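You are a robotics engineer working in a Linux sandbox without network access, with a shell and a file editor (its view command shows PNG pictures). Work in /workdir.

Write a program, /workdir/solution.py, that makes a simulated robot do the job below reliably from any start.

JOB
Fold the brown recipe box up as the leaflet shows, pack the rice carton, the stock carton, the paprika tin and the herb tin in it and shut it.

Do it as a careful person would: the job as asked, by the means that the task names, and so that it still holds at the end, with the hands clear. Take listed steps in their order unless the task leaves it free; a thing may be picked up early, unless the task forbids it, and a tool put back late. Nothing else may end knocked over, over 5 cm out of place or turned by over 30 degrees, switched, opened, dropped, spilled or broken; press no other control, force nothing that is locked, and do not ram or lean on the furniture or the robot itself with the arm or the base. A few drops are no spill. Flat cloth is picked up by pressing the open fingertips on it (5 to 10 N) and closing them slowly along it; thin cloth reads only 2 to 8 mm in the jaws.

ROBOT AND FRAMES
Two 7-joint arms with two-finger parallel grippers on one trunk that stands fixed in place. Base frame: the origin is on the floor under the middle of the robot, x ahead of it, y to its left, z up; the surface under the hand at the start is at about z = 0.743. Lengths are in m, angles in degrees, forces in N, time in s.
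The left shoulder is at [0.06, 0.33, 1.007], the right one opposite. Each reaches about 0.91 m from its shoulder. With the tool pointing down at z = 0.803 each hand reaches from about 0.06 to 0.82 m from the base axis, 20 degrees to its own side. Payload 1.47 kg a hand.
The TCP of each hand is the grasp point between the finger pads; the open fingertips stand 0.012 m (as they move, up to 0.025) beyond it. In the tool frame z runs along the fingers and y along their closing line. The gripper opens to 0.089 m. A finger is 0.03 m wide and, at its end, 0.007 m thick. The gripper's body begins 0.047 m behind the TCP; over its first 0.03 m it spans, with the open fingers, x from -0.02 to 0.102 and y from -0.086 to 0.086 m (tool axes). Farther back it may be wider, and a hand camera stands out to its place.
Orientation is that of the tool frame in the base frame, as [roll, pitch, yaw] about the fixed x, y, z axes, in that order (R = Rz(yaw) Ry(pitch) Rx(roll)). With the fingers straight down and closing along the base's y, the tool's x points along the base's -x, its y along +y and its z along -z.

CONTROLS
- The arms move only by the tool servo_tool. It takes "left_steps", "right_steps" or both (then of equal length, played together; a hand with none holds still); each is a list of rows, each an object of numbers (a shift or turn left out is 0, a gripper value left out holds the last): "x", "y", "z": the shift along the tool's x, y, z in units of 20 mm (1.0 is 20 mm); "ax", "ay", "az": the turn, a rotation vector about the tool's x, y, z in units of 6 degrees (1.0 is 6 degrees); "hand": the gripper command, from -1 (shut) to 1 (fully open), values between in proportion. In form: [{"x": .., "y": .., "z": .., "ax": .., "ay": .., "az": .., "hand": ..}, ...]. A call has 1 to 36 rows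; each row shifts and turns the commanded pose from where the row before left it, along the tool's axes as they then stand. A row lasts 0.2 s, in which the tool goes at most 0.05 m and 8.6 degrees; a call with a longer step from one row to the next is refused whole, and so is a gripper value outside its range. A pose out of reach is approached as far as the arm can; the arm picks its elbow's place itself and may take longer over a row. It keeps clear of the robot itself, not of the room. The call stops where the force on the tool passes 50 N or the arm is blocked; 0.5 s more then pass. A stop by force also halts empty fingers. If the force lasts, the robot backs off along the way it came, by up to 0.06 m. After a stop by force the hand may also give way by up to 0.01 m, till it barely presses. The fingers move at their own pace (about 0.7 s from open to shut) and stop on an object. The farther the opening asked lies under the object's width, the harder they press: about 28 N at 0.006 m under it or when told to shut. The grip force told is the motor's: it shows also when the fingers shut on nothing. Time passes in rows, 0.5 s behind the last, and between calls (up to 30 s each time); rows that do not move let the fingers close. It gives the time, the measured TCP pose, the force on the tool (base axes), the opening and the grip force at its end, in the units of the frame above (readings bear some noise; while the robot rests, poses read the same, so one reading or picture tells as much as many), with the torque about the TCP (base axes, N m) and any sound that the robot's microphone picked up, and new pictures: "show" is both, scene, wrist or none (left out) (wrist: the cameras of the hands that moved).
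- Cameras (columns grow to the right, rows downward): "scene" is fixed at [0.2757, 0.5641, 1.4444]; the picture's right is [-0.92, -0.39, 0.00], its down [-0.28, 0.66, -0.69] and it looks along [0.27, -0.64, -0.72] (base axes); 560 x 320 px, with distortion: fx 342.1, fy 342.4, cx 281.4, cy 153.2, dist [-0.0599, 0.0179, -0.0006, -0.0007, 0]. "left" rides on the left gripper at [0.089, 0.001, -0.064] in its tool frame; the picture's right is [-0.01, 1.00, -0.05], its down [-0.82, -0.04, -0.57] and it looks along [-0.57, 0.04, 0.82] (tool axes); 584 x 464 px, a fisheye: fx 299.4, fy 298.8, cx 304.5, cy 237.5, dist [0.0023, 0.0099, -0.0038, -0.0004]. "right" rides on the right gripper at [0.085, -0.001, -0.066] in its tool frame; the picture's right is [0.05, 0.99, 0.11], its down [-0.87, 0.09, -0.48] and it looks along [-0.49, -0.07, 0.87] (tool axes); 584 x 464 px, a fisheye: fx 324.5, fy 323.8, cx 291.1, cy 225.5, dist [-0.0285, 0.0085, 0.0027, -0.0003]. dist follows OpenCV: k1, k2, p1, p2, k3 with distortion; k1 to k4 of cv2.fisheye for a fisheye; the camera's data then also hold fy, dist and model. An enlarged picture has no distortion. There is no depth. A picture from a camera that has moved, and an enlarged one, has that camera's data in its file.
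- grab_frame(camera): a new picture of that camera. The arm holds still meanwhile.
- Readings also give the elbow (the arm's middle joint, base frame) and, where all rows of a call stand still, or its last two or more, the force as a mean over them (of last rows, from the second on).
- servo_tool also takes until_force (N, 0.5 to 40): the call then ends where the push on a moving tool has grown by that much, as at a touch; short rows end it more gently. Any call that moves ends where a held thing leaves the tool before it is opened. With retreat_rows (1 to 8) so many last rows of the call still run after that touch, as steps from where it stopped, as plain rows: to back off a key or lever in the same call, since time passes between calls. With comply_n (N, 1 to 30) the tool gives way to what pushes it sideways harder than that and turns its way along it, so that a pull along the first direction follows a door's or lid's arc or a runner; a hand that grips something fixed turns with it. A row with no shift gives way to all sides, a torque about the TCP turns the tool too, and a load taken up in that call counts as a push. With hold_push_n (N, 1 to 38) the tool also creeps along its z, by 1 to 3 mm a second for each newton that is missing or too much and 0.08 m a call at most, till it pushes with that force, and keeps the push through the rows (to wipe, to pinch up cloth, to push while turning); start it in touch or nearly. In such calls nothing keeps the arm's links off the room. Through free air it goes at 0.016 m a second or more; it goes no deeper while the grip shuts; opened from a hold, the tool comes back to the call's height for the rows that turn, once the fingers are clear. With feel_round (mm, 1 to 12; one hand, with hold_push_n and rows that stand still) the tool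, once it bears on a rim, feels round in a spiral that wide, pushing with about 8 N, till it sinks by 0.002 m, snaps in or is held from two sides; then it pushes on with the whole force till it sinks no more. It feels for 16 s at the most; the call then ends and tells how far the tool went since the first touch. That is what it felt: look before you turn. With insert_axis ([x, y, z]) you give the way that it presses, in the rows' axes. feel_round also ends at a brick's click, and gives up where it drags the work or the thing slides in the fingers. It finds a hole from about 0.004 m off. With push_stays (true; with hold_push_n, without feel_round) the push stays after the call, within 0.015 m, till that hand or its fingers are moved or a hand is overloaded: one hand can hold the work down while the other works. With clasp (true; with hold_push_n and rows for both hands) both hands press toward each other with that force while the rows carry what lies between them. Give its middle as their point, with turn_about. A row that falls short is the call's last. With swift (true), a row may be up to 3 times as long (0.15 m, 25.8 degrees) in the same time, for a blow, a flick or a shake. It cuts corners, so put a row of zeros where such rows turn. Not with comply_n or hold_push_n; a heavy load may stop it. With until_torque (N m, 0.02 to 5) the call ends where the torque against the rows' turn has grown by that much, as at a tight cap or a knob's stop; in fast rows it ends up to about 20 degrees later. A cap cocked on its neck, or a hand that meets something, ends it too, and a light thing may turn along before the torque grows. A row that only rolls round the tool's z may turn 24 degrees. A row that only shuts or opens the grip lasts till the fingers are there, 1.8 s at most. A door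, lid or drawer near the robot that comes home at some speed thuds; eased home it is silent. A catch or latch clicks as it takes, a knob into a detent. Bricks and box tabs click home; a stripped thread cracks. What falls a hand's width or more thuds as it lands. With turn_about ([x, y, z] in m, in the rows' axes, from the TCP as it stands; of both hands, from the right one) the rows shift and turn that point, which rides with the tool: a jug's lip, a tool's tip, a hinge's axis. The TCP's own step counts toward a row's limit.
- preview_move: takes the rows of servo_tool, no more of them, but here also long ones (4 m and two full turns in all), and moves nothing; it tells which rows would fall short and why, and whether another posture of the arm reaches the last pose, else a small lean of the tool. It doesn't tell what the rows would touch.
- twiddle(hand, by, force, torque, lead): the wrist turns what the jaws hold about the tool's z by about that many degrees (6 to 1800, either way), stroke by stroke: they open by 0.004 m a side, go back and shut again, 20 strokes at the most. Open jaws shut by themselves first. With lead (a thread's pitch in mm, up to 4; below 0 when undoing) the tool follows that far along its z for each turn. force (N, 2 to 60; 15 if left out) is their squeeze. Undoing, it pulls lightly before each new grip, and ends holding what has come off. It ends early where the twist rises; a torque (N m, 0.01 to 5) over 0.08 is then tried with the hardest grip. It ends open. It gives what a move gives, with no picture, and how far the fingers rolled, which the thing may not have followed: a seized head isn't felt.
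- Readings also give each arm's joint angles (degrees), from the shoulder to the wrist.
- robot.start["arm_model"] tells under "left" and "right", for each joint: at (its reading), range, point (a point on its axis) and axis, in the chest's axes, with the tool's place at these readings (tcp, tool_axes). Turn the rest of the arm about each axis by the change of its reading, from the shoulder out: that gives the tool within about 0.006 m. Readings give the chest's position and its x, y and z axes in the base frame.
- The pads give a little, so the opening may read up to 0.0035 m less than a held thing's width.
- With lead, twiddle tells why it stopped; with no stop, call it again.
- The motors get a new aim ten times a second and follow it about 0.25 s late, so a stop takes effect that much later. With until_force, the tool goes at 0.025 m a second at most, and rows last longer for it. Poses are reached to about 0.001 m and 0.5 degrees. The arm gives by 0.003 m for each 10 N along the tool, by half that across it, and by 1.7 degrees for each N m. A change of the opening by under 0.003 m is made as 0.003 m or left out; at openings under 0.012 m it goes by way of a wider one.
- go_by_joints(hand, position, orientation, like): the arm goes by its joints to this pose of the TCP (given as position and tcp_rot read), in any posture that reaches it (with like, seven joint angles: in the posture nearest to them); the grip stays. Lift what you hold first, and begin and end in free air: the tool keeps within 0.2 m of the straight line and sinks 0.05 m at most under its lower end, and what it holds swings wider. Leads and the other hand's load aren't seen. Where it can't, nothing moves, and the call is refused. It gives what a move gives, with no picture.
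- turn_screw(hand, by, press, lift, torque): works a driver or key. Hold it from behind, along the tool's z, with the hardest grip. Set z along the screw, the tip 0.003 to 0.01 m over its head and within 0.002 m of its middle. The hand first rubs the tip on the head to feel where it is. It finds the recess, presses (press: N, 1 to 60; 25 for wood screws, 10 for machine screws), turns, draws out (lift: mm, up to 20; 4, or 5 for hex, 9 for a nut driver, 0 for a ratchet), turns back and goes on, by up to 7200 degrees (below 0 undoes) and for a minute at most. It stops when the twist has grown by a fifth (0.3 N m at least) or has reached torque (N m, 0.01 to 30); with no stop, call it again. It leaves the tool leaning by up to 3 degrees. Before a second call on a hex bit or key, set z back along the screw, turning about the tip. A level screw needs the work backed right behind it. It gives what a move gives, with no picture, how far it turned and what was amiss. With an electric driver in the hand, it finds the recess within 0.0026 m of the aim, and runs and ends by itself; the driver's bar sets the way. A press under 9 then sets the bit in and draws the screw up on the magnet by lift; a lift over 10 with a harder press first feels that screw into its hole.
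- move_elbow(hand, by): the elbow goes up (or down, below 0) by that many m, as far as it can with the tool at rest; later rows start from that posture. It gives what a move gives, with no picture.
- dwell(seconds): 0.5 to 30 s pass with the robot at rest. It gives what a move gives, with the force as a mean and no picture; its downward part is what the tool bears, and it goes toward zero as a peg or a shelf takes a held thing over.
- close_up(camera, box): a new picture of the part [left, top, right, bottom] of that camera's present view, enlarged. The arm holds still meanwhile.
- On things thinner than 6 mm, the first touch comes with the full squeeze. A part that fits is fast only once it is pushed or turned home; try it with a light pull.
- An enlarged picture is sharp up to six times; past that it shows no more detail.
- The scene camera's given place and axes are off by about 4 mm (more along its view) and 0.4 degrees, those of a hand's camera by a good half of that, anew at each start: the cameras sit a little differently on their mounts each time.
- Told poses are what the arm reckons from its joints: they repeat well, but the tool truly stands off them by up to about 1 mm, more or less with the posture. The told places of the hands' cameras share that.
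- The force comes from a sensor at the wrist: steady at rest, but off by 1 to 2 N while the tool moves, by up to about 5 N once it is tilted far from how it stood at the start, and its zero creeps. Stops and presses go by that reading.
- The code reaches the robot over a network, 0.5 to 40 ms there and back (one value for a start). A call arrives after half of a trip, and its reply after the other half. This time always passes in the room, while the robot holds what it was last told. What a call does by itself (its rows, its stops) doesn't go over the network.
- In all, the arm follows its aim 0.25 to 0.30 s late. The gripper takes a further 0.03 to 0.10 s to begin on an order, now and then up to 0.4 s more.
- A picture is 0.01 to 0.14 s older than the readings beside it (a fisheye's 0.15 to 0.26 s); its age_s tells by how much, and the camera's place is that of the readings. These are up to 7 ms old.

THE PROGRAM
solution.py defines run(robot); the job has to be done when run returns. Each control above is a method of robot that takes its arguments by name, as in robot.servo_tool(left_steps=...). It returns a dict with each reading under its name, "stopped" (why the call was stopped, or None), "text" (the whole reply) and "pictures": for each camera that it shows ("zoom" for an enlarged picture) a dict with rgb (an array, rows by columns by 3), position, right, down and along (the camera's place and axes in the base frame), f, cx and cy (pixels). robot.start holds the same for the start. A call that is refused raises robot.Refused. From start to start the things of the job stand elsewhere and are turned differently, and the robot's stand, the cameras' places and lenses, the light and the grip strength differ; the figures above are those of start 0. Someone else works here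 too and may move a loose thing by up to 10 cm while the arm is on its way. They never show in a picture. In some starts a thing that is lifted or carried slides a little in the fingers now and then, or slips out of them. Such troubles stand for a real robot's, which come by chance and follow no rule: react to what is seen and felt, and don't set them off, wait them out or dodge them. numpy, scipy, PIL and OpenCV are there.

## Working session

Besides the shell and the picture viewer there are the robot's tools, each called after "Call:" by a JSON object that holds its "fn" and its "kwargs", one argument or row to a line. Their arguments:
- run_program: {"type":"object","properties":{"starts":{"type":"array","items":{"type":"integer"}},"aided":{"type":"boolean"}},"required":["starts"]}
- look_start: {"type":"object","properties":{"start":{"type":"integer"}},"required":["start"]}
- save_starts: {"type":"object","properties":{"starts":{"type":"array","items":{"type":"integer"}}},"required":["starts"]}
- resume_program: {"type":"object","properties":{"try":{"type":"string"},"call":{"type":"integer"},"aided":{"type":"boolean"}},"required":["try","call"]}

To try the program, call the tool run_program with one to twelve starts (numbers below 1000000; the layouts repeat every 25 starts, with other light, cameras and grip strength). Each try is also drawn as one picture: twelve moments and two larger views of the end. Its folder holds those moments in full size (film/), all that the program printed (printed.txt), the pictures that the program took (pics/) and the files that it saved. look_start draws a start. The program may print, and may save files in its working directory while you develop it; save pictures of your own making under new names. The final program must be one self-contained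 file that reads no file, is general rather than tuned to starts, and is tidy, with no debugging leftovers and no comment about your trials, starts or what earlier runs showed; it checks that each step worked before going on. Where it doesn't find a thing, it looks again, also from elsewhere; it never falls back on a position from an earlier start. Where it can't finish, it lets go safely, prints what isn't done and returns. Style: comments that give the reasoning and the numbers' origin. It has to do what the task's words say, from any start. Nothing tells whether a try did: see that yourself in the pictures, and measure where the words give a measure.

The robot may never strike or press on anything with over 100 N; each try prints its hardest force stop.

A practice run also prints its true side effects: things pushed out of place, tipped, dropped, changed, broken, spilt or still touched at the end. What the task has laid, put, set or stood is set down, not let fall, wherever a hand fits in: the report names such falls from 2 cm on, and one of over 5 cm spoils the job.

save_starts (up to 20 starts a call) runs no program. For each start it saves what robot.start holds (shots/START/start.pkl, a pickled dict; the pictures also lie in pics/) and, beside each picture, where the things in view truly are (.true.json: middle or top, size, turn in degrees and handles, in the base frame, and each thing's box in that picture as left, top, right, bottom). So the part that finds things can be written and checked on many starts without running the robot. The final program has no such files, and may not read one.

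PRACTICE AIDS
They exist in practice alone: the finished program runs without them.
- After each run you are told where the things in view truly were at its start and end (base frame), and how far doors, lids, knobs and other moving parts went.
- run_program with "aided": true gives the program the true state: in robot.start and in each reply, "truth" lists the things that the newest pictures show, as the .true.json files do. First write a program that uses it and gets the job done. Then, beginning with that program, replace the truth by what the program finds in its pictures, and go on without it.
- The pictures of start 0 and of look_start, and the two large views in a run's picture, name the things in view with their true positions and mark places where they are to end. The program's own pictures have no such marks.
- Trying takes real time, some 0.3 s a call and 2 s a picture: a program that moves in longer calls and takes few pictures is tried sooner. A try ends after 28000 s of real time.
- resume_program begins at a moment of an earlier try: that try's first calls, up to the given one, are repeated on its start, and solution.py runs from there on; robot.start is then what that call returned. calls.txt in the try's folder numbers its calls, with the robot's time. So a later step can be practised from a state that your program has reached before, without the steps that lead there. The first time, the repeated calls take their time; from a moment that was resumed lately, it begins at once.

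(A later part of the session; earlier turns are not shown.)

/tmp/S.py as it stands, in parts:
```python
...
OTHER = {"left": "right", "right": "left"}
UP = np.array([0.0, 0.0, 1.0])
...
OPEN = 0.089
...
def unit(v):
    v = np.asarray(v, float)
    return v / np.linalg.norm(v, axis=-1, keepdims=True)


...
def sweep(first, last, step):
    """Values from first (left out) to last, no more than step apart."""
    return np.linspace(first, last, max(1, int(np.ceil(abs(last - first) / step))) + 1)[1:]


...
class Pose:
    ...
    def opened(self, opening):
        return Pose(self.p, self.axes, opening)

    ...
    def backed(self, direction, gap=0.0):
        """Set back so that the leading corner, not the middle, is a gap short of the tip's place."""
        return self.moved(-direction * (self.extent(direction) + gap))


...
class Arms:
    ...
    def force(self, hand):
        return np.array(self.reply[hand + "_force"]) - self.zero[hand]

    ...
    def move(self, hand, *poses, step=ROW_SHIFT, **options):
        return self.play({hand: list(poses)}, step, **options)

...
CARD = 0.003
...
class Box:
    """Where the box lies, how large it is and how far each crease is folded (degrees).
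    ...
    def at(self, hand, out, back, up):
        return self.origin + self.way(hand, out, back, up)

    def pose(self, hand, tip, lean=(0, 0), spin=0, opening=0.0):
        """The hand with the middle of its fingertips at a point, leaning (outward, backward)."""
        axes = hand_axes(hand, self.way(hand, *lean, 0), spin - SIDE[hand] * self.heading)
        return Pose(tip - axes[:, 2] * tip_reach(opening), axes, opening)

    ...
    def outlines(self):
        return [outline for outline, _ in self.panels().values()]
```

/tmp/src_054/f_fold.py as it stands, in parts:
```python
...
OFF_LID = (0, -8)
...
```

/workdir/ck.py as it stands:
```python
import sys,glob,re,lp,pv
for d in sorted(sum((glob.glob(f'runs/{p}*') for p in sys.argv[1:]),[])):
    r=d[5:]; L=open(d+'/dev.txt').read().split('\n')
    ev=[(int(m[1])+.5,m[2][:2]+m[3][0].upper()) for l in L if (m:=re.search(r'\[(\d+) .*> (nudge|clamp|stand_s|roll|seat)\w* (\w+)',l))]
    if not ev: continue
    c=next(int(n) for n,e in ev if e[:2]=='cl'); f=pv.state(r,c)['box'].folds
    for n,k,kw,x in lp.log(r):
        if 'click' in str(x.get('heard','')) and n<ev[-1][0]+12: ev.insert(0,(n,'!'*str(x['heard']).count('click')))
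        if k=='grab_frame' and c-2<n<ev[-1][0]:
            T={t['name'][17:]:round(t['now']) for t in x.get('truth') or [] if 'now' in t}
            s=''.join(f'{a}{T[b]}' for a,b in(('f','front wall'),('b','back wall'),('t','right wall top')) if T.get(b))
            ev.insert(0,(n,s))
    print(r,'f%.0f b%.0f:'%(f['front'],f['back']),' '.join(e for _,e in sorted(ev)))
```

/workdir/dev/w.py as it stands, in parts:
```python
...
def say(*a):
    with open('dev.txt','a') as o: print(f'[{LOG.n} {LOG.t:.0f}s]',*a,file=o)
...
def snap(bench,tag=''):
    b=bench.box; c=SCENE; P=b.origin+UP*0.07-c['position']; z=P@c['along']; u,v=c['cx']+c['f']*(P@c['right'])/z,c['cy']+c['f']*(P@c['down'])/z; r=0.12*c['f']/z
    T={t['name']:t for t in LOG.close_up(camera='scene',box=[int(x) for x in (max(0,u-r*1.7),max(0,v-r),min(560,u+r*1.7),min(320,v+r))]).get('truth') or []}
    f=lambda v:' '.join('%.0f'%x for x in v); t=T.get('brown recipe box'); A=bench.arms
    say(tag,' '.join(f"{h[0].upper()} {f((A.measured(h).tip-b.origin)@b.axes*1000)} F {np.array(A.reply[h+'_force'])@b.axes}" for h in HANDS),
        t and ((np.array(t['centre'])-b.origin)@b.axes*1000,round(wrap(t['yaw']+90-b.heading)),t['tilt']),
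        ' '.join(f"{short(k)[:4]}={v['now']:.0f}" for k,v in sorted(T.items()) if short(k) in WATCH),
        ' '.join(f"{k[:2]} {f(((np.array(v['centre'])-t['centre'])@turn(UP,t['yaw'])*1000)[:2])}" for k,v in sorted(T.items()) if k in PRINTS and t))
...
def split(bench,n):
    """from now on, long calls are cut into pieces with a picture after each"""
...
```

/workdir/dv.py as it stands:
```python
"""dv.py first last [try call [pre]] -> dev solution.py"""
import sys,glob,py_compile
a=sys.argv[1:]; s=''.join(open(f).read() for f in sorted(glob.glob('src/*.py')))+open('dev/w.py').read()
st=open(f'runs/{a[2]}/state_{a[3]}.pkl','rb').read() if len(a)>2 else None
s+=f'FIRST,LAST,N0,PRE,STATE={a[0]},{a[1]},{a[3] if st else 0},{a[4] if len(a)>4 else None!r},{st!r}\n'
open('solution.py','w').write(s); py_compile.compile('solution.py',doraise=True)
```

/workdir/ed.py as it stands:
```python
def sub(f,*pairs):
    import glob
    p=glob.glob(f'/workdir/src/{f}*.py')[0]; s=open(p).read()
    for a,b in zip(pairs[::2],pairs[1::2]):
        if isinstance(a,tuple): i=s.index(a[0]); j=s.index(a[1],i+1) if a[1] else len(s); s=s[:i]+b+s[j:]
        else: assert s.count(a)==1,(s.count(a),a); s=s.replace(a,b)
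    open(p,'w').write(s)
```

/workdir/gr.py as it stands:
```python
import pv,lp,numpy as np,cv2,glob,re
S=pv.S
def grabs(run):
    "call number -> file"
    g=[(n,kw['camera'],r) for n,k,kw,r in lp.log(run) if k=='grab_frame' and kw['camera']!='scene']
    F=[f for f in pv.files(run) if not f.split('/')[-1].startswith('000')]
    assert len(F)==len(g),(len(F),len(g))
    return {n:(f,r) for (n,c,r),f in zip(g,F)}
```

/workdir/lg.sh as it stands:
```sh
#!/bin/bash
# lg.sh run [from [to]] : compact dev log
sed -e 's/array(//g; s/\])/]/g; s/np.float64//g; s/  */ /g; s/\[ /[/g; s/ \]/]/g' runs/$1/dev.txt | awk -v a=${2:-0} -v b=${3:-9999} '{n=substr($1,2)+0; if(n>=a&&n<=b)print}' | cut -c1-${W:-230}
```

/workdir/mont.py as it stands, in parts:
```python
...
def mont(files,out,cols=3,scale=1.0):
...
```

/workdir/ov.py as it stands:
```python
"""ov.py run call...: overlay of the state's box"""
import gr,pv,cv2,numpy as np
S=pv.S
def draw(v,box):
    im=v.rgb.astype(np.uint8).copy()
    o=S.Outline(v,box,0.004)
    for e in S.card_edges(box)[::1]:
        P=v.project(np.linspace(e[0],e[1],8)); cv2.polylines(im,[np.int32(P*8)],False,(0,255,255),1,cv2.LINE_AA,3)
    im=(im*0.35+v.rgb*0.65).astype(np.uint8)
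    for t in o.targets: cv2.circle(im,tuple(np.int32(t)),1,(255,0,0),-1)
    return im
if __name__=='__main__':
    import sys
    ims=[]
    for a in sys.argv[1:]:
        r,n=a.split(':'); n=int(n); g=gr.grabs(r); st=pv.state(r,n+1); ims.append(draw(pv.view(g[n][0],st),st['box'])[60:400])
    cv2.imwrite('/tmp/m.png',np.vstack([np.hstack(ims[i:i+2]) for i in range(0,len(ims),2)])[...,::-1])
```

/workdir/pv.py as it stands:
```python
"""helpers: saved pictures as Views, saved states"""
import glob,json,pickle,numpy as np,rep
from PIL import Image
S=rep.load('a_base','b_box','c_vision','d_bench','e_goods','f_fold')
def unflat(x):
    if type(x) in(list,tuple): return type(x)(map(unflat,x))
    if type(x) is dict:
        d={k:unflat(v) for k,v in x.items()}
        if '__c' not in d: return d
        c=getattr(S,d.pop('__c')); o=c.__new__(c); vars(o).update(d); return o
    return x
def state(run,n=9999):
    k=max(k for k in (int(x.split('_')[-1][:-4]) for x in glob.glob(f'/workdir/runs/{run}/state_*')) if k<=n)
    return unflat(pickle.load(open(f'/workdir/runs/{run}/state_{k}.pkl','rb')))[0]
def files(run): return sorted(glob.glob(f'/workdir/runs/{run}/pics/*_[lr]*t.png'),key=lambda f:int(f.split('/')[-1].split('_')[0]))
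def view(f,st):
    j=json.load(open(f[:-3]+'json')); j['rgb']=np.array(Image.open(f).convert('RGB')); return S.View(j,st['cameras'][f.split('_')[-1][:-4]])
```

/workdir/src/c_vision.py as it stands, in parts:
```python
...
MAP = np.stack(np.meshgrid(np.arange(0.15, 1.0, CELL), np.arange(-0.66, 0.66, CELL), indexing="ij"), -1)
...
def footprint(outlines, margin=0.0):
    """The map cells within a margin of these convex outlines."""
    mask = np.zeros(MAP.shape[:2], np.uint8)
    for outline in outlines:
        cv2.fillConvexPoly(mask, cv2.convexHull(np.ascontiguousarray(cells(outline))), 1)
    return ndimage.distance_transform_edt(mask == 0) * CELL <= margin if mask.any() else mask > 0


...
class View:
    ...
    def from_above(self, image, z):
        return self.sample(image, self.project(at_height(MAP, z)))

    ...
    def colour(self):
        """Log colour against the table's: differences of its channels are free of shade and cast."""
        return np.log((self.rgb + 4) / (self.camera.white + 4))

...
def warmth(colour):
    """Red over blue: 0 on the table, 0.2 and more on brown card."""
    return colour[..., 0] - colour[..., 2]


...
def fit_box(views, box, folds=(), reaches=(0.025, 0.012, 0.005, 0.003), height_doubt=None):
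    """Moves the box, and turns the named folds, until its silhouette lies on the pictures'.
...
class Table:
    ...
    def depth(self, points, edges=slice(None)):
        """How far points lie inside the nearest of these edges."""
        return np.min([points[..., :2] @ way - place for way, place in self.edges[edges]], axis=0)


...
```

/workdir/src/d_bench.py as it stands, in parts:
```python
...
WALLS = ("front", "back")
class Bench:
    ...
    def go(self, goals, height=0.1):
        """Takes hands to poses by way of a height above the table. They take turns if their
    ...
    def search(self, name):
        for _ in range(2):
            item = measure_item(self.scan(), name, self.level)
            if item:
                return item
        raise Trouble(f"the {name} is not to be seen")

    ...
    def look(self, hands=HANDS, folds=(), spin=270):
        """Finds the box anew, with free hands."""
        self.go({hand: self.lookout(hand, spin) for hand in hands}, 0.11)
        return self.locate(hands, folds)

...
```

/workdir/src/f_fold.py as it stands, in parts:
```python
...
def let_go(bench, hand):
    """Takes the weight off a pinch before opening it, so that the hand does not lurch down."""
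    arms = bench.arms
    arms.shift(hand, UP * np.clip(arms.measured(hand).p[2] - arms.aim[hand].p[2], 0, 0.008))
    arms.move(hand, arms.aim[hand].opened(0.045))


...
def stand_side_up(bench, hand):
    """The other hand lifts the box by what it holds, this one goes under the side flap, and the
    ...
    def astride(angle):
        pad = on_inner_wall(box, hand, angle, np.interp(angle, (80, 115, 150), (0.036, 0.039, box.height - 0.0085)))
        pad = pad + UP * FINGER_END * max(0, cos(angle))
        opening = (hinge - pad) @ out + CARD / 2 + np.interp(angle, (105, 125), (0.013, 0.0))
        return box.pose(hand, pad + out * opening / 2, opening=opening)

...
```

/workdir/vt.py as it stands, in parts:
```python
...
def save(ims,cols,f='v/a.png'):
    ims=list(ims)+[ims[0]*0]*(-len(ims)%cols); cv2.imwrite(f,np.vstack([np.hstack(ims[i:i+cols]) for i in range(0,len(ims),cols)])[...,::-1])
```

Call:
{"fn": "resume_program", "kwargs": {
  "try": "060_start208",
  "call": 145,
  "aided": true
}}

```text
start 208: the program ran to its end; ended at 390 s after 33 calls; force stops 0; side effects: gift box right side is still touched; gift box right inner is still touched; picture: runs/061_start208/film.png
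truly, at the start (base frame, m): brown recipe box middle [0.587, -0.031, 0.745], turned -58.0 degrees; rice carton middle [0.538, -0.268, 0.757], turned 98.0 degrees; brown recipe box inside top [0.591, -0.029, 0.746], turned -58.0 degrees; stock carton middle [0.568, 0.329, 0.756], turned 96.0 degrees; paprika tin middle [0.77, -0.277, 0.759], turned -96.0 degrees; herb tin middle [0.721, 0.26, 0.759], turned -110.0 degrees; brown recipe box left back ear middle [0.596, 0.132, 0.745], turned to 0.0 degrees (shut 90.0, open 0.0); brown recipe box left lid wing middle [0.686, 0.169, 0.745], turned to 0.0 degrees (shut 90.0, open 0.0); brown recipe box left inner wall middle [0.481, 0.138, 0.745], turned to 0.0 degrees (shut 90.0, open 0.0); brown recipe box left wall top middle [0.498, 0.111, 0.745], turned to 0.0 degrees (shut 90.0, open 0.0); brown recipe box left outer wall middle [0.515, 0.084, 0.745], turned to 0.0 degrees (shut 90.0, open 0.0); brown recipe box lid middle [0.748, 0.069, 0.745], turned to 0.0 degrees (shut 90.0, open 0.0); brown recipe box back wall middle [0.668, 0.02, 0.745], turned to -0.0 degrees (shut 90.0, open 0.0); brown recipe box left front ear middle [0.436, 0.032, 0.745], turned to -0.0 degrees (shut 90.0, open 0.0); brown recipe box tuck flap middle [0.824, 0.117, 0.745], turned to -0.0 degrees (shut 90.0, open 0.0); brown recipe box front wall middle [0.507, -0.082, 0.745], turned to 0.0 degrees (shut 90.0, open 0.0)
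truly, at the end (base frame, m): brown recipe box middle [0.476, 0.019, 0.792], turned -89.0 degrees; rice carton middle [0.571, -0.313, 0.757], turned 87.0 degrees; brown recipe box inside top [0.479, 0.02, 0.791], turned -89.0 degrees; stock carton middle [0.574, 0.344, 0.756], turned 42.0 degrees; paprika tin middle [0.77, -0.277, 0.759], turned -96.0 degrees; herb tin middle [0.721, 0.26, 0.759], turned -110.0 degrees; brown recipe box right front ear middle [0.469, -0.084, 0.845], turned to 89.0 degrees (shut 90.0, open 0.0); brown recipe box left front ear middle [0.464, 0.125, 0.842], turned to 89.3 degrees (shut 90.0, open 0.0); brown recipe box right inner wall middle [0.506, -0.064, 0.826], turned to 90.2 degrees (shut 90.0, open 0.0); brown recipe box right wall top middle [0.519, -0.087, 0.839], turned to 46.2 degrees (shut 90.0, open 0.0); brown recipe box right outer wall middle [0.498, -0.089, 0.816], turned to 87.0 degrees (shut 90.0, open 0.0); brown recipe box left back ear middle [0.525, 0.127, 0.786], turned to 85.8 degrees (shut 90.0, open 0.0); brown recipe box left outer wall middle [0.473, 0.156, 0.79], turned to 1.4 degrees (shut 90.0, open 0.0); brown recipe box left wall top middle [0.473, 0.188, 0.79], turned to 0.5 degrees (shut 90.0, open 0.0); brown recipe box right back ear middle [0.53, -0.084, 0.79], turned to 89.0 degrees (shut 90.0, open 0.0); brown recipe box front wall middle [0.442, 0.02, 0.861], turned to 81.3 degrees (shut 90.0, open 0.0)
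truly, parts that move: brown recipe box left back ear turns from 90 (shut) to 0 (open) degrees: 0 at the start, -0.2 to 146.2 on the way, 85.8 at the end; brown recipe box left lid wing turns from 90 (shut) to 0 (open) degrees: 0 at the start, 0 to 0 on the way, 0 at the end; brown recipe box left inner wall turns from 90 (shut) to 0 (open) degrees: 0 at the start, 0 to 0 on the way, -0 at the end; brown recipe box left wall top turns from 90 (shut) to 0 (open) degrees: 0 at the start, 0 to 0.5 on the way, 0.5 at the end; brown recipe box left outer wall turns from 90 (shut) to 0 (open) degrees: 0 at the start, 0 to 1.4 on the way, 1.4 at the end; brown recipe box lid turns from 90 (shut) to 0 (open) degrees: 0 at the start, 0 to 8.8 on the way, 0.1 at the end; brown recipe box back wall turns from 90 (shut) to 0 (open) degrees: -0 at the start, -0.7 to 133.7 on the way, 89.1 at the end; brown recipe box left front ear turns from 90 (shut) to 0 (open) degrees: -0 at the start, -0 to 165.6 on the way, 89.3 at the end
Stopped: the right inner wall jams. Not done: rolling the side walls in.
```

```bash
cd /workdir && python ck.py 061
```

```text
061_start208 f74 b77: nuL f74 f74 clL f80b89 stR roR
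```

```bash
cd /workdir && ./lg.sh 061_start208 | cut -c1-180; python lp.py 061_start208 157 180 | cut -c1-130; python - <<'E'
import gr,mont
g=gr.grabs('061_start208'); print(sorted(g))
E
```

```text
[147 0s] fit 2 0.75 at [503.9 23.] -3.4 err ([-0.1, -0.], -0.4, 0) front=74(+0) lbe=86(+1) lfe=90(-3) rbe=86(+1) rfe=91(-4) rlw=10
[147 0s] > fold_sides
[147 0s] > nudge_back_wall left
[156 343s] fit 2 0.80 at [505. 25.2] -2.0 err ([-0. , 0.2], 0.0, 0) front=74(+0) lbe=86(+1) lfe=89(-2) rbe=86(+1) rfe=91(-4) rlw=10
[156 343s] > clamp_ears left
[163 358s] fit 1 0.63 at [500.7 24.2] -0.1 err ([-6.3, -0.8], 1.9, 0) back=89(-2) front=80(+7) lbe=90(-3) lfe=90(-3) rfe=91(-4)
[163 358s] > stand_side_up right
[170 378s] > roll_side_in right
[178 390s] end {'right front ear': 89, 'left front ear': 89, 'right inner': 90, 'right top': 46, 'right outer': 87, 'left back ear': 86, 'left outer': 1, 'left top': 0, 'right back
[215.5 133.2  57.2] [500.7  24.2 743.7] -0.1
157 351s 36r |L -107.4 6.1 101.8 w36.0 g0 F 0.3 -0.1 0.2 |R 117.3 -93.6 170.5 w0.0 g17 F -0.1 -0.7 -0.5  
158 353s 8r |L -106.4 8.8 19.0 w36.0 g0 F 0.3 -0.5 0.0 |R 117.3 -93.7 170.4 w0.0 g17 F -0.2 -0.8 -0.3  
159 354s 1r |L -104.8 8.0 18.7 w36.0 g0 F 0.4 -0.5 0.1 |R 117.4 -93.7 170.4 w0.0 g17 F -0.2 -0.7 -0.3  
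160 355s 1r |L -104.8 8.0 18.5 w3.2 g18 F 0.4 -0.6 0.0 |R 117.3 -93.7 170.4 w0.0 g17 F -0.2 -0.7 -0.4  
161 357s 8r |L -103.7 8.3 4.6 w2.7 g18 F -2.3 -6.9 17.6 |R 117.4 -94.1 170.6 w0.0 g17 F -0.2 -0.8 -0.4  
162 358s 3r |L -103.7 8.3 4.6 w2.7 g18 F -2.1 -6.6 17.4 |R 117.6 -90.3 170.5 w0.0 g17 F -0.3 -0.6 -0.1  
164 366s 32r |L -103.6 8.6 4.5 w2.7 g18 F -1.9 -5.8 16.8 |R 250.8 -44.2 33.1 w0.0 g17 F -0.3 -1.2 0.1  
165 367s 6r |L -104.1 8.5 24.4 w2.7 g19 F 0.4 0.0 -0.5 |R 250.9 -44.0 33.1 w0.0 g17 F -0.1 -1.1 -0.1  
166 368s 2r |L -104.0 8.1 24.2 w2.7 g18 F 0.1 -0.5 -0.5 |R 216.1 -43.7 13.2 w0.0 g17 F 0.4 -0.7 -0.5  
167 370s 1r |L -103.8 8.2 5.0 w3.2 g18 F 0.2 -0.2 0.2 |R 216.2 -43.6 13.4 w0.0 g14 F 0.4 -0.8 -0.4  stopped in row 1 (left hand): 
168 371s 1r |L -103.5 8.7 4.9 w3.2 g18 F -1.5 -3.0 8.1 |R 216.3 -43.7 13.5 w0.0 g15 F 0.7 -0.7 -0.4  
169 371s 1r |L -103.2 9.1 4.9 w3.2 g18 F -1.8 -3.8 10.0 |R 216.4 -43.7 13.5 w0.0 g15 F 1.0 -0.6 -0.4  
170 378s 31r |L -104.3 11.9 4.9 w5.3 g19 F -2.6 0.8 8.5 |R 67.6 -21.0 70.5 w0.0 g17 F 2.5 -0.7 2.4  
171 380s 7r |L -104.2 11.8 4.9 w5.3 g19 F -2.4 0.9 8.2 |R 93.4 -21.3 71.1 w56.0 g0 F -0.8 0.4 2.9  
172 382s 5r |L -104.1 11.8 4.8 w5.3 g19 F -2.4 0.8 8.3 |R 91.0 -21.4 53.3 w60.5 g2 F -1.1 -0.8 5.3  
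173 384s 10r |L -100.7 9.5 4.5 w4.7 g19 F 2.8 -1.3 7.2 |R 84.1 -20.9 27.1 w40.0 g14 F -12.8 -0.9 18.9  
174 385s 1r |L -100.3 10.1 5.2 w16.8 g0 F 0.9 -0.9 1.5 |R 88.6 -20.2 24.0 w39.5 g12 F -6.9 -0.8 15.6  
175 387s 7r |L -101.0 -1.1 83.5 w16.8 g0 F 0.6 -0.5 0.4 |R 94.2 -20.0 18.7 w30.0 g7 F -1.0 -0.4 8.0  
176 388s 1r |L -101.0 -1.0 83.1 w16.8 g0 F 0.5 -0.5 0.3 |R 94.5 -20.2 19.6 w42.0 g0 F -0.7 -0.7 0.6  
177 390s 7r |L -101.0 -1.0 83.1 w16.8 g0 F 0.4 -0.7 0.3 |R 94.2 -20.2 99.5 w42.0 g1 F 0.2 -0.7 -0.5  Traceback (most recent call last):
  File "<stdin>", line 2, in <module>
  File "/workdir/gr.py", line 7, in grabs
    assert len(F)==len(g),(len(F),len(g))
           ^^^^^^^^^^^^^^
AssertionError: (6, 5)
```

```bash
cd /workdir && python lp.py 061_start208 157 162 l | cut -c1-130; ls runs/061_start208/pics/*.png | tr '\n' ' '; python - <<'E'
import glob
from PIL import Image
f=sorted(glob.glob('runs/061_start208/pics/*right.png'))[-1]
a=Image.open(f); a.crop((130,230,390,450)).resize((780,660),Image.LANCZOS).save('/tmp/m.png')
E
```

```text
[215.5 133.2  57.2] [505.   25.2 743.7] -2.0
157 351s 36r |L -106.4 -1.6 101.8 w36.0 g0 F 0.3 -0.1 0.2  
158 353s 8r |L -105.5 1.0 19.0 w36.0 g0 F 0.3 -0.5 0.0  
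159 354s 1r |L -103.8 0.3 18.7 w36.0 g0 F 0.4 -0.5 0.1  
160 355s 1r |L -103.8 0.3 18.5 w3.2 g18 F 0.4 -0.6 0.0  
161 357s 8r |L -102.8 0.7 4.6 w2.7 g18 F -2.1 -7.0 17.6  
162 358s 3r |L -102.8 0.7 4.6 w2.7 g18 F -1.9 -6.7 17.4  
runs/061_start208/pics/179_right.png runs/061_start208/pics/180_left.png runs/061_start208/pics/181_right.png runs/061_start208/pics/190_left.png runs/061_start208/pics/191_right.png runs/061_start208/pics/198_right.png runs/061_start208/pics/215_scene.png 
```

View /tmp/m.png

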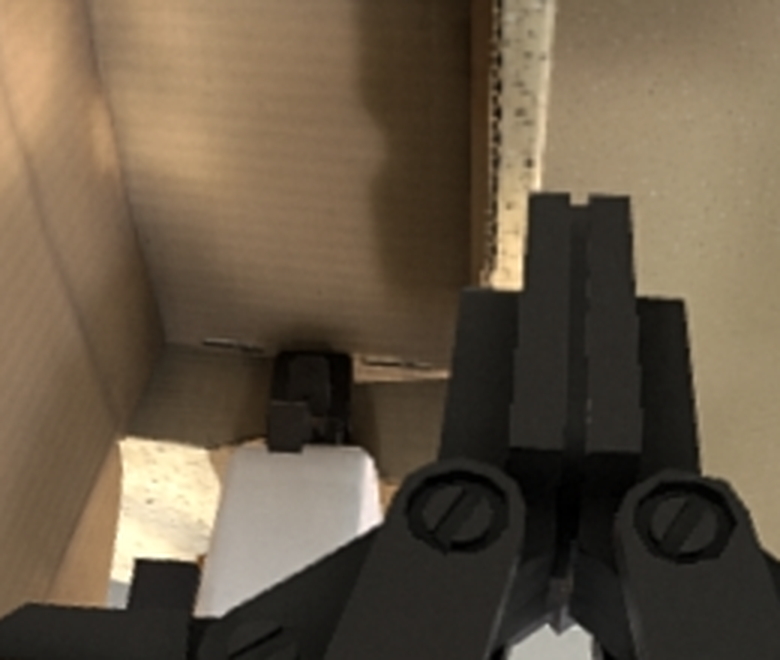

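```bash
cd /workdir && sed -i 's/    assert len(F)==len(g),(len(F),len(g))/    F=F[len(F)-len(g):]/' gr.py && cat > bw2.py <<'E'
import sys,glob,re,lp,pv,gr,numpy as np
S=pv.S; E=[]
for d in sorted(sum((glob.glob(f'runs/{p}*') for p in sys.argv[1:]),[])):
    r=d[5:]; L=open(d+'/dev.txt').read()
    c=int(re.search(r'\[(\d+) .*> clamp',L)[1]); st=pv.state(r,c); b=st['box']; g=gr.grabs(r)
    hand=(re.search(r'> raise_back_wall (\w+)',L) or [0,'right'])[1]; n=min(n for n in g if n>c)
    p={t['name'][17:]:t['now'] for t in g[n][1].get('truth') or [] if 'now' in t}; B=g[n][1]['truth'][0]
    x,sh=S.fit_box([pv.view(g[n][0],st)],S.Box(b.origin,b.heading,b.size,{**b.folds,'back':87,'front':87,'lid':0,hand+' wing':9}),S.WALLS)
    e=[x.folds['front']-p['front wall'],x.folds['back']-p['back wall'],*(x.origin-B['centre'])[:2]*1000]; E.append(e)
    print(r[9:],hand[0],round(sh,2),np.round(e,1),end='; ')
print(np.mean(E,0),np.std(E,0))
E
python bw2.py 056 060 061
```

```text
205 l 0.89 [ 2.2  0.6 -0.2  0.2]; 207 l 0.97 [ 2.3  1.  -0.1 -1.3]; 209 r 0.84 [ 0.6  1.   1.  -1.2]; 210 r 0.9 [ 2.   0.6  0.9 -1.6]; 211 r 0.87 [ 0.2  0.9  1.4 -0.1]; 213 l 0.9 [1.7 0.7 1.5 1.1]; 214 r 0.89 [1.7 1.4 1.  0. ]; 215 l 0.88 [0.6 0.1 0.1 0.1]; 216 l 0.98 [ 2.4  3.9 -0.2 -0.6]; 217 r 0.96 [2.8 0.9 0.6 0.5]; 219 r 0.93 [ 1.7 -0.   0.7 -1.7]; 221 l 0.91 [ 0.   1.1  1.9 -0.7]; 208 r 0.81 [ 1.8  0.7 -0.   0.1]; 212 r 0.98 [ 0.4  1.   0.9 -1.1]; 218 l 0.86 [ 2.2  0.5  0.7 -0.1]; 220 r 0.95 [1.5 1.  1.3 0.9]; 224 l 0.99 [0.9 0.2 0.6 0.1]; 225 r 0.9 [1.6 1.3 1.2 1.3]; 226 r 0.99 [ 0.1  0.7  0.2 -0.1]; 227 r 0.42 [1.5 0.6 1.8 0.2]; 230 l 0.86 [0.9 1.1 1.6 0.5]; 234 r 0.93 [0.4 1.2 1.6 0.4]; 235 l 0.82 [ 1.5  1.4  0.  -0. ]; 241 l 0.82 [-0.1  0.2  1.8  0.5]; 208 r 0.76 [ 7.4  0.3 -1.6 -0.4]; [ 1.5  0.9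  0.7 -0.1] [1.5 0.7 0.8 0.8]
```

```bash
cd /workdir && cat > /tmp/pre.py <<'E'
global SCENE
SCENE={k:np.array(v) for k,v in LOG.grab_frame(camera='scene')['pictures']['scene'].items() if k in('position','along','right','down','f','cx','cy')}
arms=bench.arms; hand='left'
for i,(drop,back,out) in enumerate(((14,0,0),(14,0,0),(14,-2,0),(14,2,0),(14,0,2),(14,0,-2),(12,0,0),(17,0,0))):
    box=bench.box; say('VARIANT',drop,back,out)
    P=[box.pose(hand, box.at(hand, box.length / 2 - 0.0035+out/1000, back/1000, CARD + h/1000), OFF_LID, 0, o).backed(-UP) for h,o in((drop,.036),(drop,0),(drop*.66,0),(drop*.33,0),(0,0),(-9,0))]
    bench.go({hand:P[0]}); arms.move(hand,P[1])
    if i==0:
        snap(bench)
        for p in P[2:-1]: arms.move(hand,p,step=0.003); snap(bench)
    arms.move(hand,P[-1],step=0.003); snap(bench)
    let_go(bench,hand); bench.look(folds=WALLS)
E
sed -i 's/exec(PRE,G,{.bench.:bench})/(G.update(bench=bench),exec(PRE,G))/' dev/w.py; python dv.py 7 6 061_start208 156 "$(cat /tmp/pre.py)"
```

```text
(no output)
```

Call:
{"fn": "resume_program", "kwargs": {
  "try": "061_start208",
  "call": 156,
  "aided": true
}}

```text
start 208: the program ran to its end; ended at 543 s after 100 calls; force stops 0; side effects: none; picture: runs/062_start208/film.png
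truly, at the start (base frame, m): brown recipe box middle [0.587, -0.031, 0.745], turned -58.0 degrees; rice carton middle [0.538, -0.268, 0.757], turned 98.0 degrees; brown recipe box inside top [0.591, -0.029, 0.746], turned -58.0 degrees; stock carton middle [0.568, 0.329, 0.756], turned 96.0 degrees; paprika tin middle [0.77, -0.277, 0.759], turned -96.0 degrees; herb tin middle [0.721, 0.26, 0.759], turned -110.0 degrees; brown recipe box left back ear middle [0.596, 0.132, 0.745], turned to 0.0 degrees (shut 90.0, open 0.0); brown recipe box left lid wing middle [0.686, 0.169, 0.745], turned to 0.0 degrees (shut 90.0, open 0.0); brown recipe box left inner wall middle [0.481, 0.138, 0.745], turned to 0.0 degrees (shut 90.0, open 0.0); brown recipe box left wall top middle [0.498, 0.111, 0.745], turned to 0.0 degrees (shut 90.0, open 0.0); brown recipe box left outer wall middle [0.515, 0.084, 0.745], turned to 0.0 degrees (shut 90.0, open 0.0); brown recipe box lid middle [0.748, 0.069, 0.745], turned to 0.0 degrees (shut 90.0, open 0.0); brown recipe box back wall middle [0.668, 0.02, 0.745], turned to -0.0 degrees (shut 90.0, open 0.0); brown recipe box left front ear middle [0.436, 0.032, 0.745], turned to -0.0 degrees (shut 90.0, open 0.0); brown recipe box tuck flap middle [0.824, 0.117, 0.745], turned to -0.0 degrees (shut 90.0, open 0.0); brown recipe box front wall middle [0.507, -0.082, 0.745], turned to 0.0 degrees (shut 90.0, open 0.0)
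truly, at the end (base frame, m): brown recipe box middle [0.516, 0.036, 0.745], turned -92.0 degrees; rice carton middle [0.571, -0.313, 0.757], turned 87.0 degrees; brown recipe box inside top [0.52, 0.035, 0.746], turned -92.0 degrees; stock carton middle [0.574, 0.344, 0.756], turned 42.0 degrees; paprika tin middle [0.77, -0.277, 0.759], turned -96.0 degrees; herb tin middle [0.721, 0.26, 0.759], turned -110.0 degrees; brown recipe box left front ear middle [0.473, 0.141, 0.78], turned to 89.5 degrees (shut 90.0, open 0.0); brown recipe box right front ear middle [0.467, -0.067, 0.78], turned to 90.4 degrees (shut 90.0, open 0.0); brown recipe box right lid wing middle [0.604, -0.084, 0.866], turned to 9.9 degrees (shut 90.0, open 0.0); brown recipe box left lid wing middle [0.614, 0.15, 0.866], turned to 0.0 degrees (shut 90.0, open 0.0); brown recipe box front wall middle [0.441, 0.038, 0.772], turned to 73.7 degrees (shut 90.0, open 0.0); brown recipe box left back ear middle [0.563, 0.14, 0.779], turned to 86.1 degrees (shut 90.0, open 0.0); brown recipe box right back ear middle [0.557, -0.072, 0.779], turned to 85.9 degrees (shut 90.0, open 0.0); brown recipe box left outer wall middle [0.52, 0.172, 0.745], turned to -0.0 degrees (shut 90.0, open 0.0); brown recipe box right outer wall middle [0.512, -0.101, 0.745], turned to 0.0 degrees (shut 90.0, open 0.0); brown recipe box right wall top middle [0.511, -0.133, 0.745], turned to 0.0 degrees (shut 90.0, open 0.0)
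truly, parts that move: brown recipe box left back ear turns from 90 (shut) to 0 (open) degrees: 0 at the start, 0 to 90.6 on the way, 86.1 at the end; brown recipe box left lid wing turns from 90 (shut) to 0 (open) degrees: 0 at the start, 0 to 0 on the way, 0 at the end; brown recipe box left inner wall turns from 90 (shut) to 0 (open) degrees: 0 at the start, 0 to 0 on the way, -0 at the end; brown recipe box left wall top turns from 90 (shut) to 0 (open) degrees: 0 at the start, 0 to 0.1 on the way, 0.1 at the end; brown recipe box left outer wall turns from 90 (shut) to 0 (open) degrees: 0 at the start, 0 to 0 on the way, -0 at the end; brown recipe box lid turns from 90 (shut) to 0 (open) degrees: 0 at the start, 0 to 0.2 on the way, 0.1 at the end; brown recipe box back wall turns from 90 (shut) to 0 (open) degrees: -0 at the start, -0 to 91.5 on the way, 76.7 at the end; brown recipe box left front ear turns from 90 (shut) to 0 (open) degrees: -0 at the start, -0 to 90.6 on the way, 89.5 at the end
The box is folded, packed and shut.
```

```bash
cd /workdir && ./lg.sh 062_start208 | sed 's/ he .*//; s/ pa .*//; s/ ri .*//; s/ rbe.*//' | cut -c1-170
```

```text
[157 0s] VARIANT 14 0 0
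[162 355s] L -104 0 18 F [0.5 0. 0.2] R 121 -94 170 F [-0.4 -0.7 -0.1] ([0.2, 0. , 1.3], 0, 0) back=76 fron=74 lid=0
[164 356s] L -103 1 18 F [-0.1 -3.2 7.4] R 121 -94 171 F [-0.4 -0.9 -0.2] ([0.2, 0. , 1.3], 0, 0) back=76 fron=74 lid=0
[166 357s] L -103 1 14 F [-0.2 -4. 8.8] R 121 -94 171 F [-0.3 -0.8 -0.1] ([0.2, 1. , 1.3], 0, 0) back=80 fron=77 lid=0
[168 358s] L -103 1 8 F [0.2 -2.9 7.1] R 121 -94 171 F [-0.4 -0.8 -0.1] ([0.2, 1. , 1.3], 0, 0) back=85 fron=82 lid=0
[170 359s] L -103 0 5 F [-1.6 -6.6 17.3] R 121 -95 171 F [-0.3 -0.8 -0.2] ([0.2, 1. , 1.3], 0, 0) back=89 fron=86 lid=0
[176 370s] fit 2 0.74 at [507.3 19.5] -1.3 err ([0.3, 0.5], -0.3, 0) front=74(+0) lbe=86(+1) lfe=90(-3)
[176 370s] VARIANT 14 0 0
[181 383s] L -103 1 5 F [-2. -6.7 17.5] R 115 -94 170 F [-0.1 -0.9 -0.2] ([0.5, 1.7, 1.3], 0, 0) back=90 fron=86 lid=0
[187 394s] fit 2 0.81 at [508.6 20.9] -1.3 err ([-0.4, -0.1], -0.3, 0) front=74(+0) lbe=86(+1) lfe=90(-3)
[187 394s] VARIANT 14 -2 0
[192 408s] L -103 -2 5 F [-0.7 -6.1 14.8] R 123 -92 170 F [-0.2 -0.8 -0.2] ([0.9, 2.4, 1.3], 0, 0) back=90 fron=86 lid=0
[198 419s] fit 2 0.79 at [510.2 22.6] -1.4 err ([0.2, 0.6], -0.4, 0) front=74(+0) lbe=86(+1) lfe=90(-3)
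[198 419s] VARIANT 14 2 0
[203 432s] L -103 2 5 F [-1.5 -5.8 14.6] R 124 -92 171 F [-0.4 -0.4 -0.2] ([0.6, 1.8, 1.3], 0, 0) back=91 fron=88 lid=0
[209 443s] fit 2 0.78 at [512.2 22.3] -1.2 err ([0.2, 0.3], -0.2, 0) front=74(+1) lbe=86(+1) lfe=90(-3)
[209 443s] VARIANT 14 0 2
[215 458s] L -105 1 5 F [-1. -7.2 16.7] R 121 -93 171 F [0. -0.6 -0.2] ([-0.8, 1.8, 1.3], 0, 0) back=90 fron=86 lid=0
[221 469s] fit 2 0.76 at [513.8 27.8] -1.3 err ([0.8, 0.8], -0.3, 0) front=74(+0) lbe=86(+1) lfe=89(-2)
[221 469s] VARIANT 14 0 -2
[226 482s] L -102 1 5 F [-2. -5.7 14.7] R 127 -92 171 F [-0.2 -0.7 -0.2] ([0.8, 1.2, 1.3], 0, 0) back=90 fron=87 lid=0
[232 493s] fit 2 0.78 at [515. 26.6] -1.2 err ([0. , -0.4], -0.2, 0) front=74(+1) lbe=86(+1) lfe=90(-3)
[232 493s] VARIANT 12 0 0
[238 507s] L -103 1 5 F [-1.3 -7. 16.1] R 121 -92 171 F [0.5 -0.9 -0.2] ([0.6, 2. , 1.3], 0, 0) back=88 fron=83 lid=0
[244 518s] fit 2 0.75 at [516. 31.5] -1.5 err ([-0. , 0.5], -0.5, 0) front=74(+0) lbe=86(+1) lfe=90(-3)
[244 518s] VARIANT 17 0 0
[249 532s] L -104 2 4 F [-1.2 -5.7 17.5] R 127 -91 171 F [0. -0.6 0.1] ([0.4, 1. , 1.3], -1, 0) back=92 fron=90 lid=0
[255 543s] fit 2 0.78 at [515.9 35.8] -1.7 err ([-0.1, -0.2], 0.3, 0) front=74(+0) lbe=86(+1) lfe=90(-2)
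[256 543s] end {'left front ear': 90, 'right front ear': 90, 'right lid wing': 10, 'left lid wing': 0, 'front': 74, 'left back ear': 86, 'right back ear': 86, 'left outer
```

```bash
cd /workdir && sed -i "s/'front':87/'front':80/; s/print(r\[9:\],hand\[0\],round(sh,2),np.round(e,1),end='; ')/print(r[9:],round(sh,2),round(x.folds['front'],1),np.round(e[2:],1),end='; ')/" bw2.py && python bw2.py 056 060 061; python - <<'E'
import ov,pv,gr,cv2,numpy as np,re
ims=[]
for r in('061_start208','060_start227'):
    L=open(f'runs/{r}/dev.txt').read(); c=int(re.search(r'\[(\d+) .*> stand_side',L)[1]); g=gr.grabs(r); st=pv.state(r,c); ims.append(ov.draw(pv.view(g[c][0],st),st['box'])[30:420])
cv2.imwrite('/tmp/m.png',np.hstack(ims)[...,::-1])
E
```

```text
205 0.9 85.4 [-0.2  0.2]; 207 0.96 85.8 [-0.1 -1.3]; 209 0.86 85.4 [ 0.6 -1.3]; 210 0.91 85.4 [ 0.9 -1.6]; 211 0.89 85.7 [ 1.5 -0.1]; 213 0.92 85.4 [0.8 0.9]; 214 0.88 80.4 [0.9 0.1]; 215 0.88 80.5 [0.1 0.1]; 216 0.98 84.7 [-0.2 -0.6]; 217 0.96 86.2 [0.6 0.6]; 219 0.93 85.7 [ 0.9 -1.6]; 221 0.93 81.9 [ 2.  -0.7]; 208 0.8 86.0 [0. 0.]; 212 0.98 85.7 [ 0.9 -1.1]; 218 0.86 85.3 [ 0.4 -0.2]; 220 0.96 83.2 [1.2 0.9]; 224 0.99 86.3 [0.7 0.1]; 225 0.89 80.2 [1.2 1.3]; 226 0.99 87.2 [ 0.3 -0.1]; 227 0.43 85.6 [1.1 0.1]; 230 0.86 84.7 [1.6 0.5]; 234 0.93 85.4 [1.5 0.4]; 235 0.85 86.5 [0.4 0. ]; 241 0.82 86.0 [1.8 0.5]; 208 0.87 80.3 [0.2 0. ]; [-1.1  0.9  0.8 -0.1] [2.1 0.6 0.6 0.8]
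```

View /tmp/m.png

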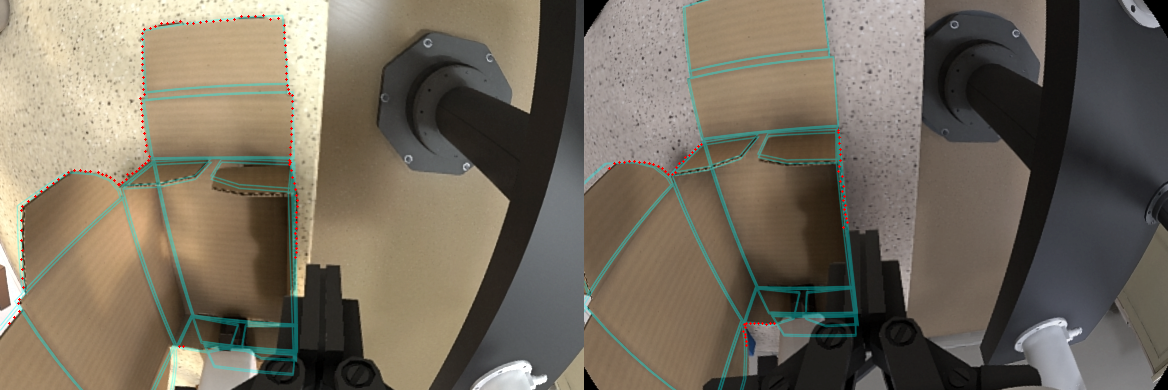

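```bash
cd /workdir && sed -i "s/'front':80/'front':83/; s/,np.round(e\[2:\],1),end/,end/" bw2.py && python bw2.py 056 060 061; python - <<'E'
import pv,gr,cv2,numpy as np,re
r='060_start227'; S=pv.S
L=open(f'runs/{r}/dev.txt').read(); c=int(re.search(r'\[(\d+) .*> stand_side',L)[1]); g=gr.grabs(r); st=pv.state(r,c); v=pv.view(g[c][0],st)
w=cv2.blur(S.warmth(v.colour),(5,9)); np.set_printoptions(precision=2,suppress=True,linewidth=200)
for y in(50,100,140): print(w[y,80:290:12]); print(cv2.blur(v.colour[...,1],(5,9))[y,80:290:12])
print(re.findall(r'fit \d (\S+)',L))
E
for r in runs/06[0]*; do grep -o 'fit [0-9] [0-9.]*' $r/dev.txt | awk '{print $3}' | sort | head -3 | tr '\n' ' '; echo -n '| '; done
```

```text
205 0.9 85.4; 207 0.96 85.8; 209 0.85 85.5; 210 0.91 85.4; 211 0.89 85.7; 213 0.9 84.8; 214 0.88 84.7; 215 0.88 83.6; 216 0.98 84.7; 217 0.96 86.2; 219 0.93 85.7; 221 0.93 83.9; 208 0.8 86.0; 212 0.98 85.7; 218 0.85 84.7; 220 0.96 85.5; 224 0.99 86.3; 225 0.89 83.2; 226 0.99 87.2; 227 0.42 85.6; 230 0.86 84.8; 234 0.93 85.6; 235 0.85 86.5; 241 0.81 86.0; 208 0.87 80.4; [-0.5  0.9  0.8 -0.1] [1.1 0.8 0.6 0.8]
[-0.21 -0.21  0.06  0.07  0.06  0.07  0.08  0.08  0.08  0.09  0.08  0.08  0.07  0.06 -0.22 -0.22 -0.22 -0.23]
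[ 0.1   0.11 -0.07 -0.1  -0.09 -0.07 -0.07 -0.07 -0.06 -0.06 -0.06 -0.06 -0.05 -0.03  0.07  0.16  0.15  0.14]
[-0.2  -0.2  -0.11  0.06  0.07  0.06  0.07  0.06  0.06  0.06  0.07  0.08  0.07  0.08  0.03 -0.21 -0.21 -0.21]
[ 0.05  0.04 -0.03 -0.17 -0.17 -0.16 -0.15 -0.13 -0.1  -0.09 -0.09 -0.08 -0.07 -0.07 -0.06  0.1   0.12 -0.05]
[-0.2  -0.2  -0.21  0.08  0.08  0.08  0.09  0.09  0.09  0.08  0.09  0.08  0.09  0.09  0.08 -0.2  -0.2  -0.2 ]
[ 0.08  0.11  0.09 -0.12 -0.17 -0.18 -0.17 -0.18 -0.22 -0.27 -0.32 -0.35 -0.33 -0.29 -0.22 -0.08 -0.06  0.02]
['0.60', '0.61', '0.50', '0.50', '0.51', '0.51', '0.53', '0.54', '0.64', '0.69', '0.40', '0.42', '0.61', '0.90', '0.66', '0.68', '0.34', '0.37', '0.81', '0.88', '0.98', '1.00', '1.00', '1.00', '0.87', '0.95', '0.95', '0.99']
0.46 0.54 0.58 | 0.08 0.80 0.83 | 0.72 0.74 0.80 | 0.70 0.70 0.74 | 0.82 0.87 0.88 | 0.70 0.73 0.74 | 0.70 0.70 0.76 | 0.34 0.37 0.40 | 0.72 0.82 0.87 | 0.78 0.80 0.83 | 0.58 0.59 0.70 | 0.68 0.74 0.75 | 
```

```bash
cd /workdir && python - <<'E'
import pv,gr,mont
r='060_start227'; g=gr.grabs(r); k=sorted(g); print(k); st=pv.state(r,100); print([c.white for c in st['cameras'].values()])
mont.mont([g[k[i]][0] for i in (0,1,6,7,20,21,-2,-1)],'/tmp/m.png',4,0.5)
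E
./lg.sh 060_start212 | grep -B2 -A2 'fit . 0.08' | cut -c1-150
```

```text
[4, 5, 7, 8, 10, 11, 13, 14, 21, 29, 40, 50, 51, 60, 61, 72, 73, 91, 92, 106, 107, 115, 130, 131, 138, 152, 153, 161, 162, 168, 184, 223, 224, 230, 235, 242, 251, 256, 263, 272, 277, 284, 292, 300, 304, 307, 314, 321, 323, 332, 333, 357, 358, 382, 383, 409, 410]
[array([166.6, 151.5, 121.6], dtype=float32), array([167. , 148.5, 125.6], dtype=float32)]
[54 90s] fit 2 0.94 at [565. 113.3] -91.1 err ([0. , 0.3], -0.1, 0) 
[54 90s] > slide
[66 103s] fit 2 0.08 at [500.2 99.8] -58.3 err ([-41.8, -1.2], 13.7, 0) 
[66 103s] fit 2 0.92 at [542.1 101.2] -72.3 err ([0.1, 0.2], -0.3, 0) 
[66 103s] > slide
```

View /tmp/m.png

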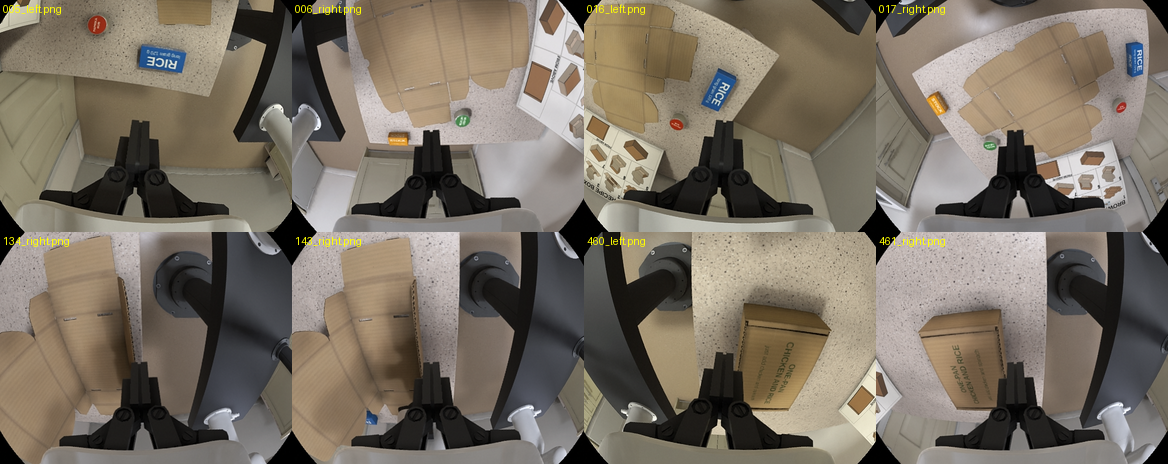

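```bash
cd /workdir && cat > wb.py <<'E'
import pv,gr,glob,numpy as np,re
S=pv.S; MAP=S.MAP
before=(np.abs(MAP[...,0]-0.6)<0.2)&(np.abs(MAP[...,1])<0.38); R=[]
for d in sorted(glob.glob('runs/05[16]*')+glob.glob('runs/060*')):
    r=d[5:]; g=gr.grabs(r); k=min(int(x.split('_')[-1][:-4]) for x in glob.glob(d+'/state_*')); st=pv.state(r,k); z=st['box'].origin[2]
    V=[pv.view(g[n][0],st) for n in sorted(g)[:8]]
    bare=(st['table'].depth(MAP)>0.01)&~S.footprint(st['box'].outlines(),0.01)&before
    for cam in st['cameras'].values():
        W=[]
        for v in V:
            if v.camera is not cam: continue
            m=v.from_above(v.rgb,z); rgb=m[before]; o=[]
            for c in(1,2):
                lo,hi=np.nanpercentile(rgb[:,c],(72,92)); o.append(np.median(rgb[(rgb[:,c]>=lo)&(rgb[:,c]<=hi)],0))
            o.append(np.nanmedian(m[bare],0)); W.append(o)
        W=np.log(np.mean(W,0)+4); R.append([*(S.warmth(W[:2]-W[2])),W[1,1]-W[0,1]])
R=np.array(R); np.set_printoptions(precision=3,suppress=True); print(R.mean(0),R.std(0),R.min(0),R.max(0),sep='\n')
E
python wb.py
```

```text
[ 0.011 -0.001  0.   ]
[0.035 0.015 0.004]
[-0.022 -0.026 -0.017]
[0.208 0.074 0.013]
```

```bash
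cd /workdir && sed -i 's/W\[1,1\]-W\[0,1\]\])$/W[1,1]-W[0,1]]); max(R[-1][:2])>0.03 and print(r,np.round(R[-1],2))/' wb.py && python wb.py | head -8; python - <<'E'
from ed import sub
sub('c_','"""The table is the brightest large surface before the robot; its colour serves as white."""','''"""The table is the large surface before the robot that is brightest in blue; its colour
    serves as white. The very brightest cells are the leaflet's."""''',
"np.nanpercentile(rgb[:, 1], (72, 92))","np.nanpercentile(rgb[:, 2], (72, 92))","(rgb[:, 1] >= low) & (rgb[:, 1] <= high)","(rgb[:, 2] >= low) & (rgb[:, 2] <= high)")
E
```

```text
056_start209 [0.1 0.  0. ]
056_start210 [ 0.1  0.  -0. ]
056_start215 [ 0. -0. -0.]
060_start227 [ 0.1  0.  -0. ]
060_start227 [ 0.2  0.1 -0. ]
060_start234 [0.1 0.1 0. ]
[ 0.011 -0.001  0.   ]
[0.035 0.015 0.004]
```

```bash
cd /workdir && sed -i 's/        W=np.log(np.mean(W,0)+4);/        X=S.warmth(np.log(np.array(W)+4)); W=np.log(np.mean(W,0)+4);/; s/print(r,np.round(R\[-1\],2))/print(r,[round(float(x),2) for x in X[:,1:].T.ravel()])/' wb.py && python wb.py | head -6
```

```text
056_start209 [0.36, 0.31, 0.36, 0.33, 0.32, 0.3, 0.31, 0.29]
056_start210 [0.32, 0.25, 0.26, 0.25, 0.25, 0.25, 0.25, 0.26]
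056_start215 [0.18, 0.15, 0.17, 0.17, 0.18, 0.17, 0.17, 0.18]
060_start227 [0.2, 0.21, 0.19, 0.22, 0.19, 0.19, 0.18, 0.21]
060_start227 [0.31, 0.07, 0.11, 0.09, 0.08, 0.07, 0.08, 0.07]
060_start234 [0.17, 0.13, 0.17, 0.18, 0.09, 0.11, 0.12, 0.13]
```

```bash
cd /workdir && python - <<'E'
from ed import sub
sub('c_',"        camera.white = np.mean(bright, axis=0)\n","        camera.white = np.median(unit(bright), axis=0) * np.linalg.norm(bright, axis=1).mean()\n")
sub('f_','min(88.3 - np.mean(angles), 90.5 - max(angles))','min(88.3 - np.mean(angles), 90.3 - max(angles))',
'''    box.folds.update(front=87, back=87)
''','''    # The front wall is seen edge-on from 85 degrees up, so the next fit has to start below that.
    box.folds.update(front=83, back=87)
''',
'bench.box.folds["front"] - 1:','bench.box.folds["front"] - 2:',
'''            bench.look([hand], spin=270 if hand == "right" or attempt else 0)
            if stand_side_up(bench, hand):
''','''            bench.look([hand], ("front",) * (hand == "right"), spin=270 if hand == "right" or attempt else 0)
            if bench.box.folds["front"] > 82.3 - attempt and stand_side_up(bench, hand):
''',
'''        if np.linalg.norm(arms.force(hand)) > 15:
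''','''        if np.linalg.norm(arms.force(hand)) > 15:
            arms.move(hand, *[astride(angle) for angle in sweep(last, 80, 10)], astride(80).opened(OPEN))
''',
'''            let_go(bench, OTHER[hand])
            bench.look(folds=WALLS)
        else:''','''            let_go(bench, OTHER[hand])
            bench.box.folds = unheld
            bench.look(folds=WALLS)
        else:''',
'''        for attempt in range(5):
''','''        for attempt in range(5):
            unheld = dict(bench.box.folds)
''')
E
python dv.py 0 7
```

```text
(no output)
```

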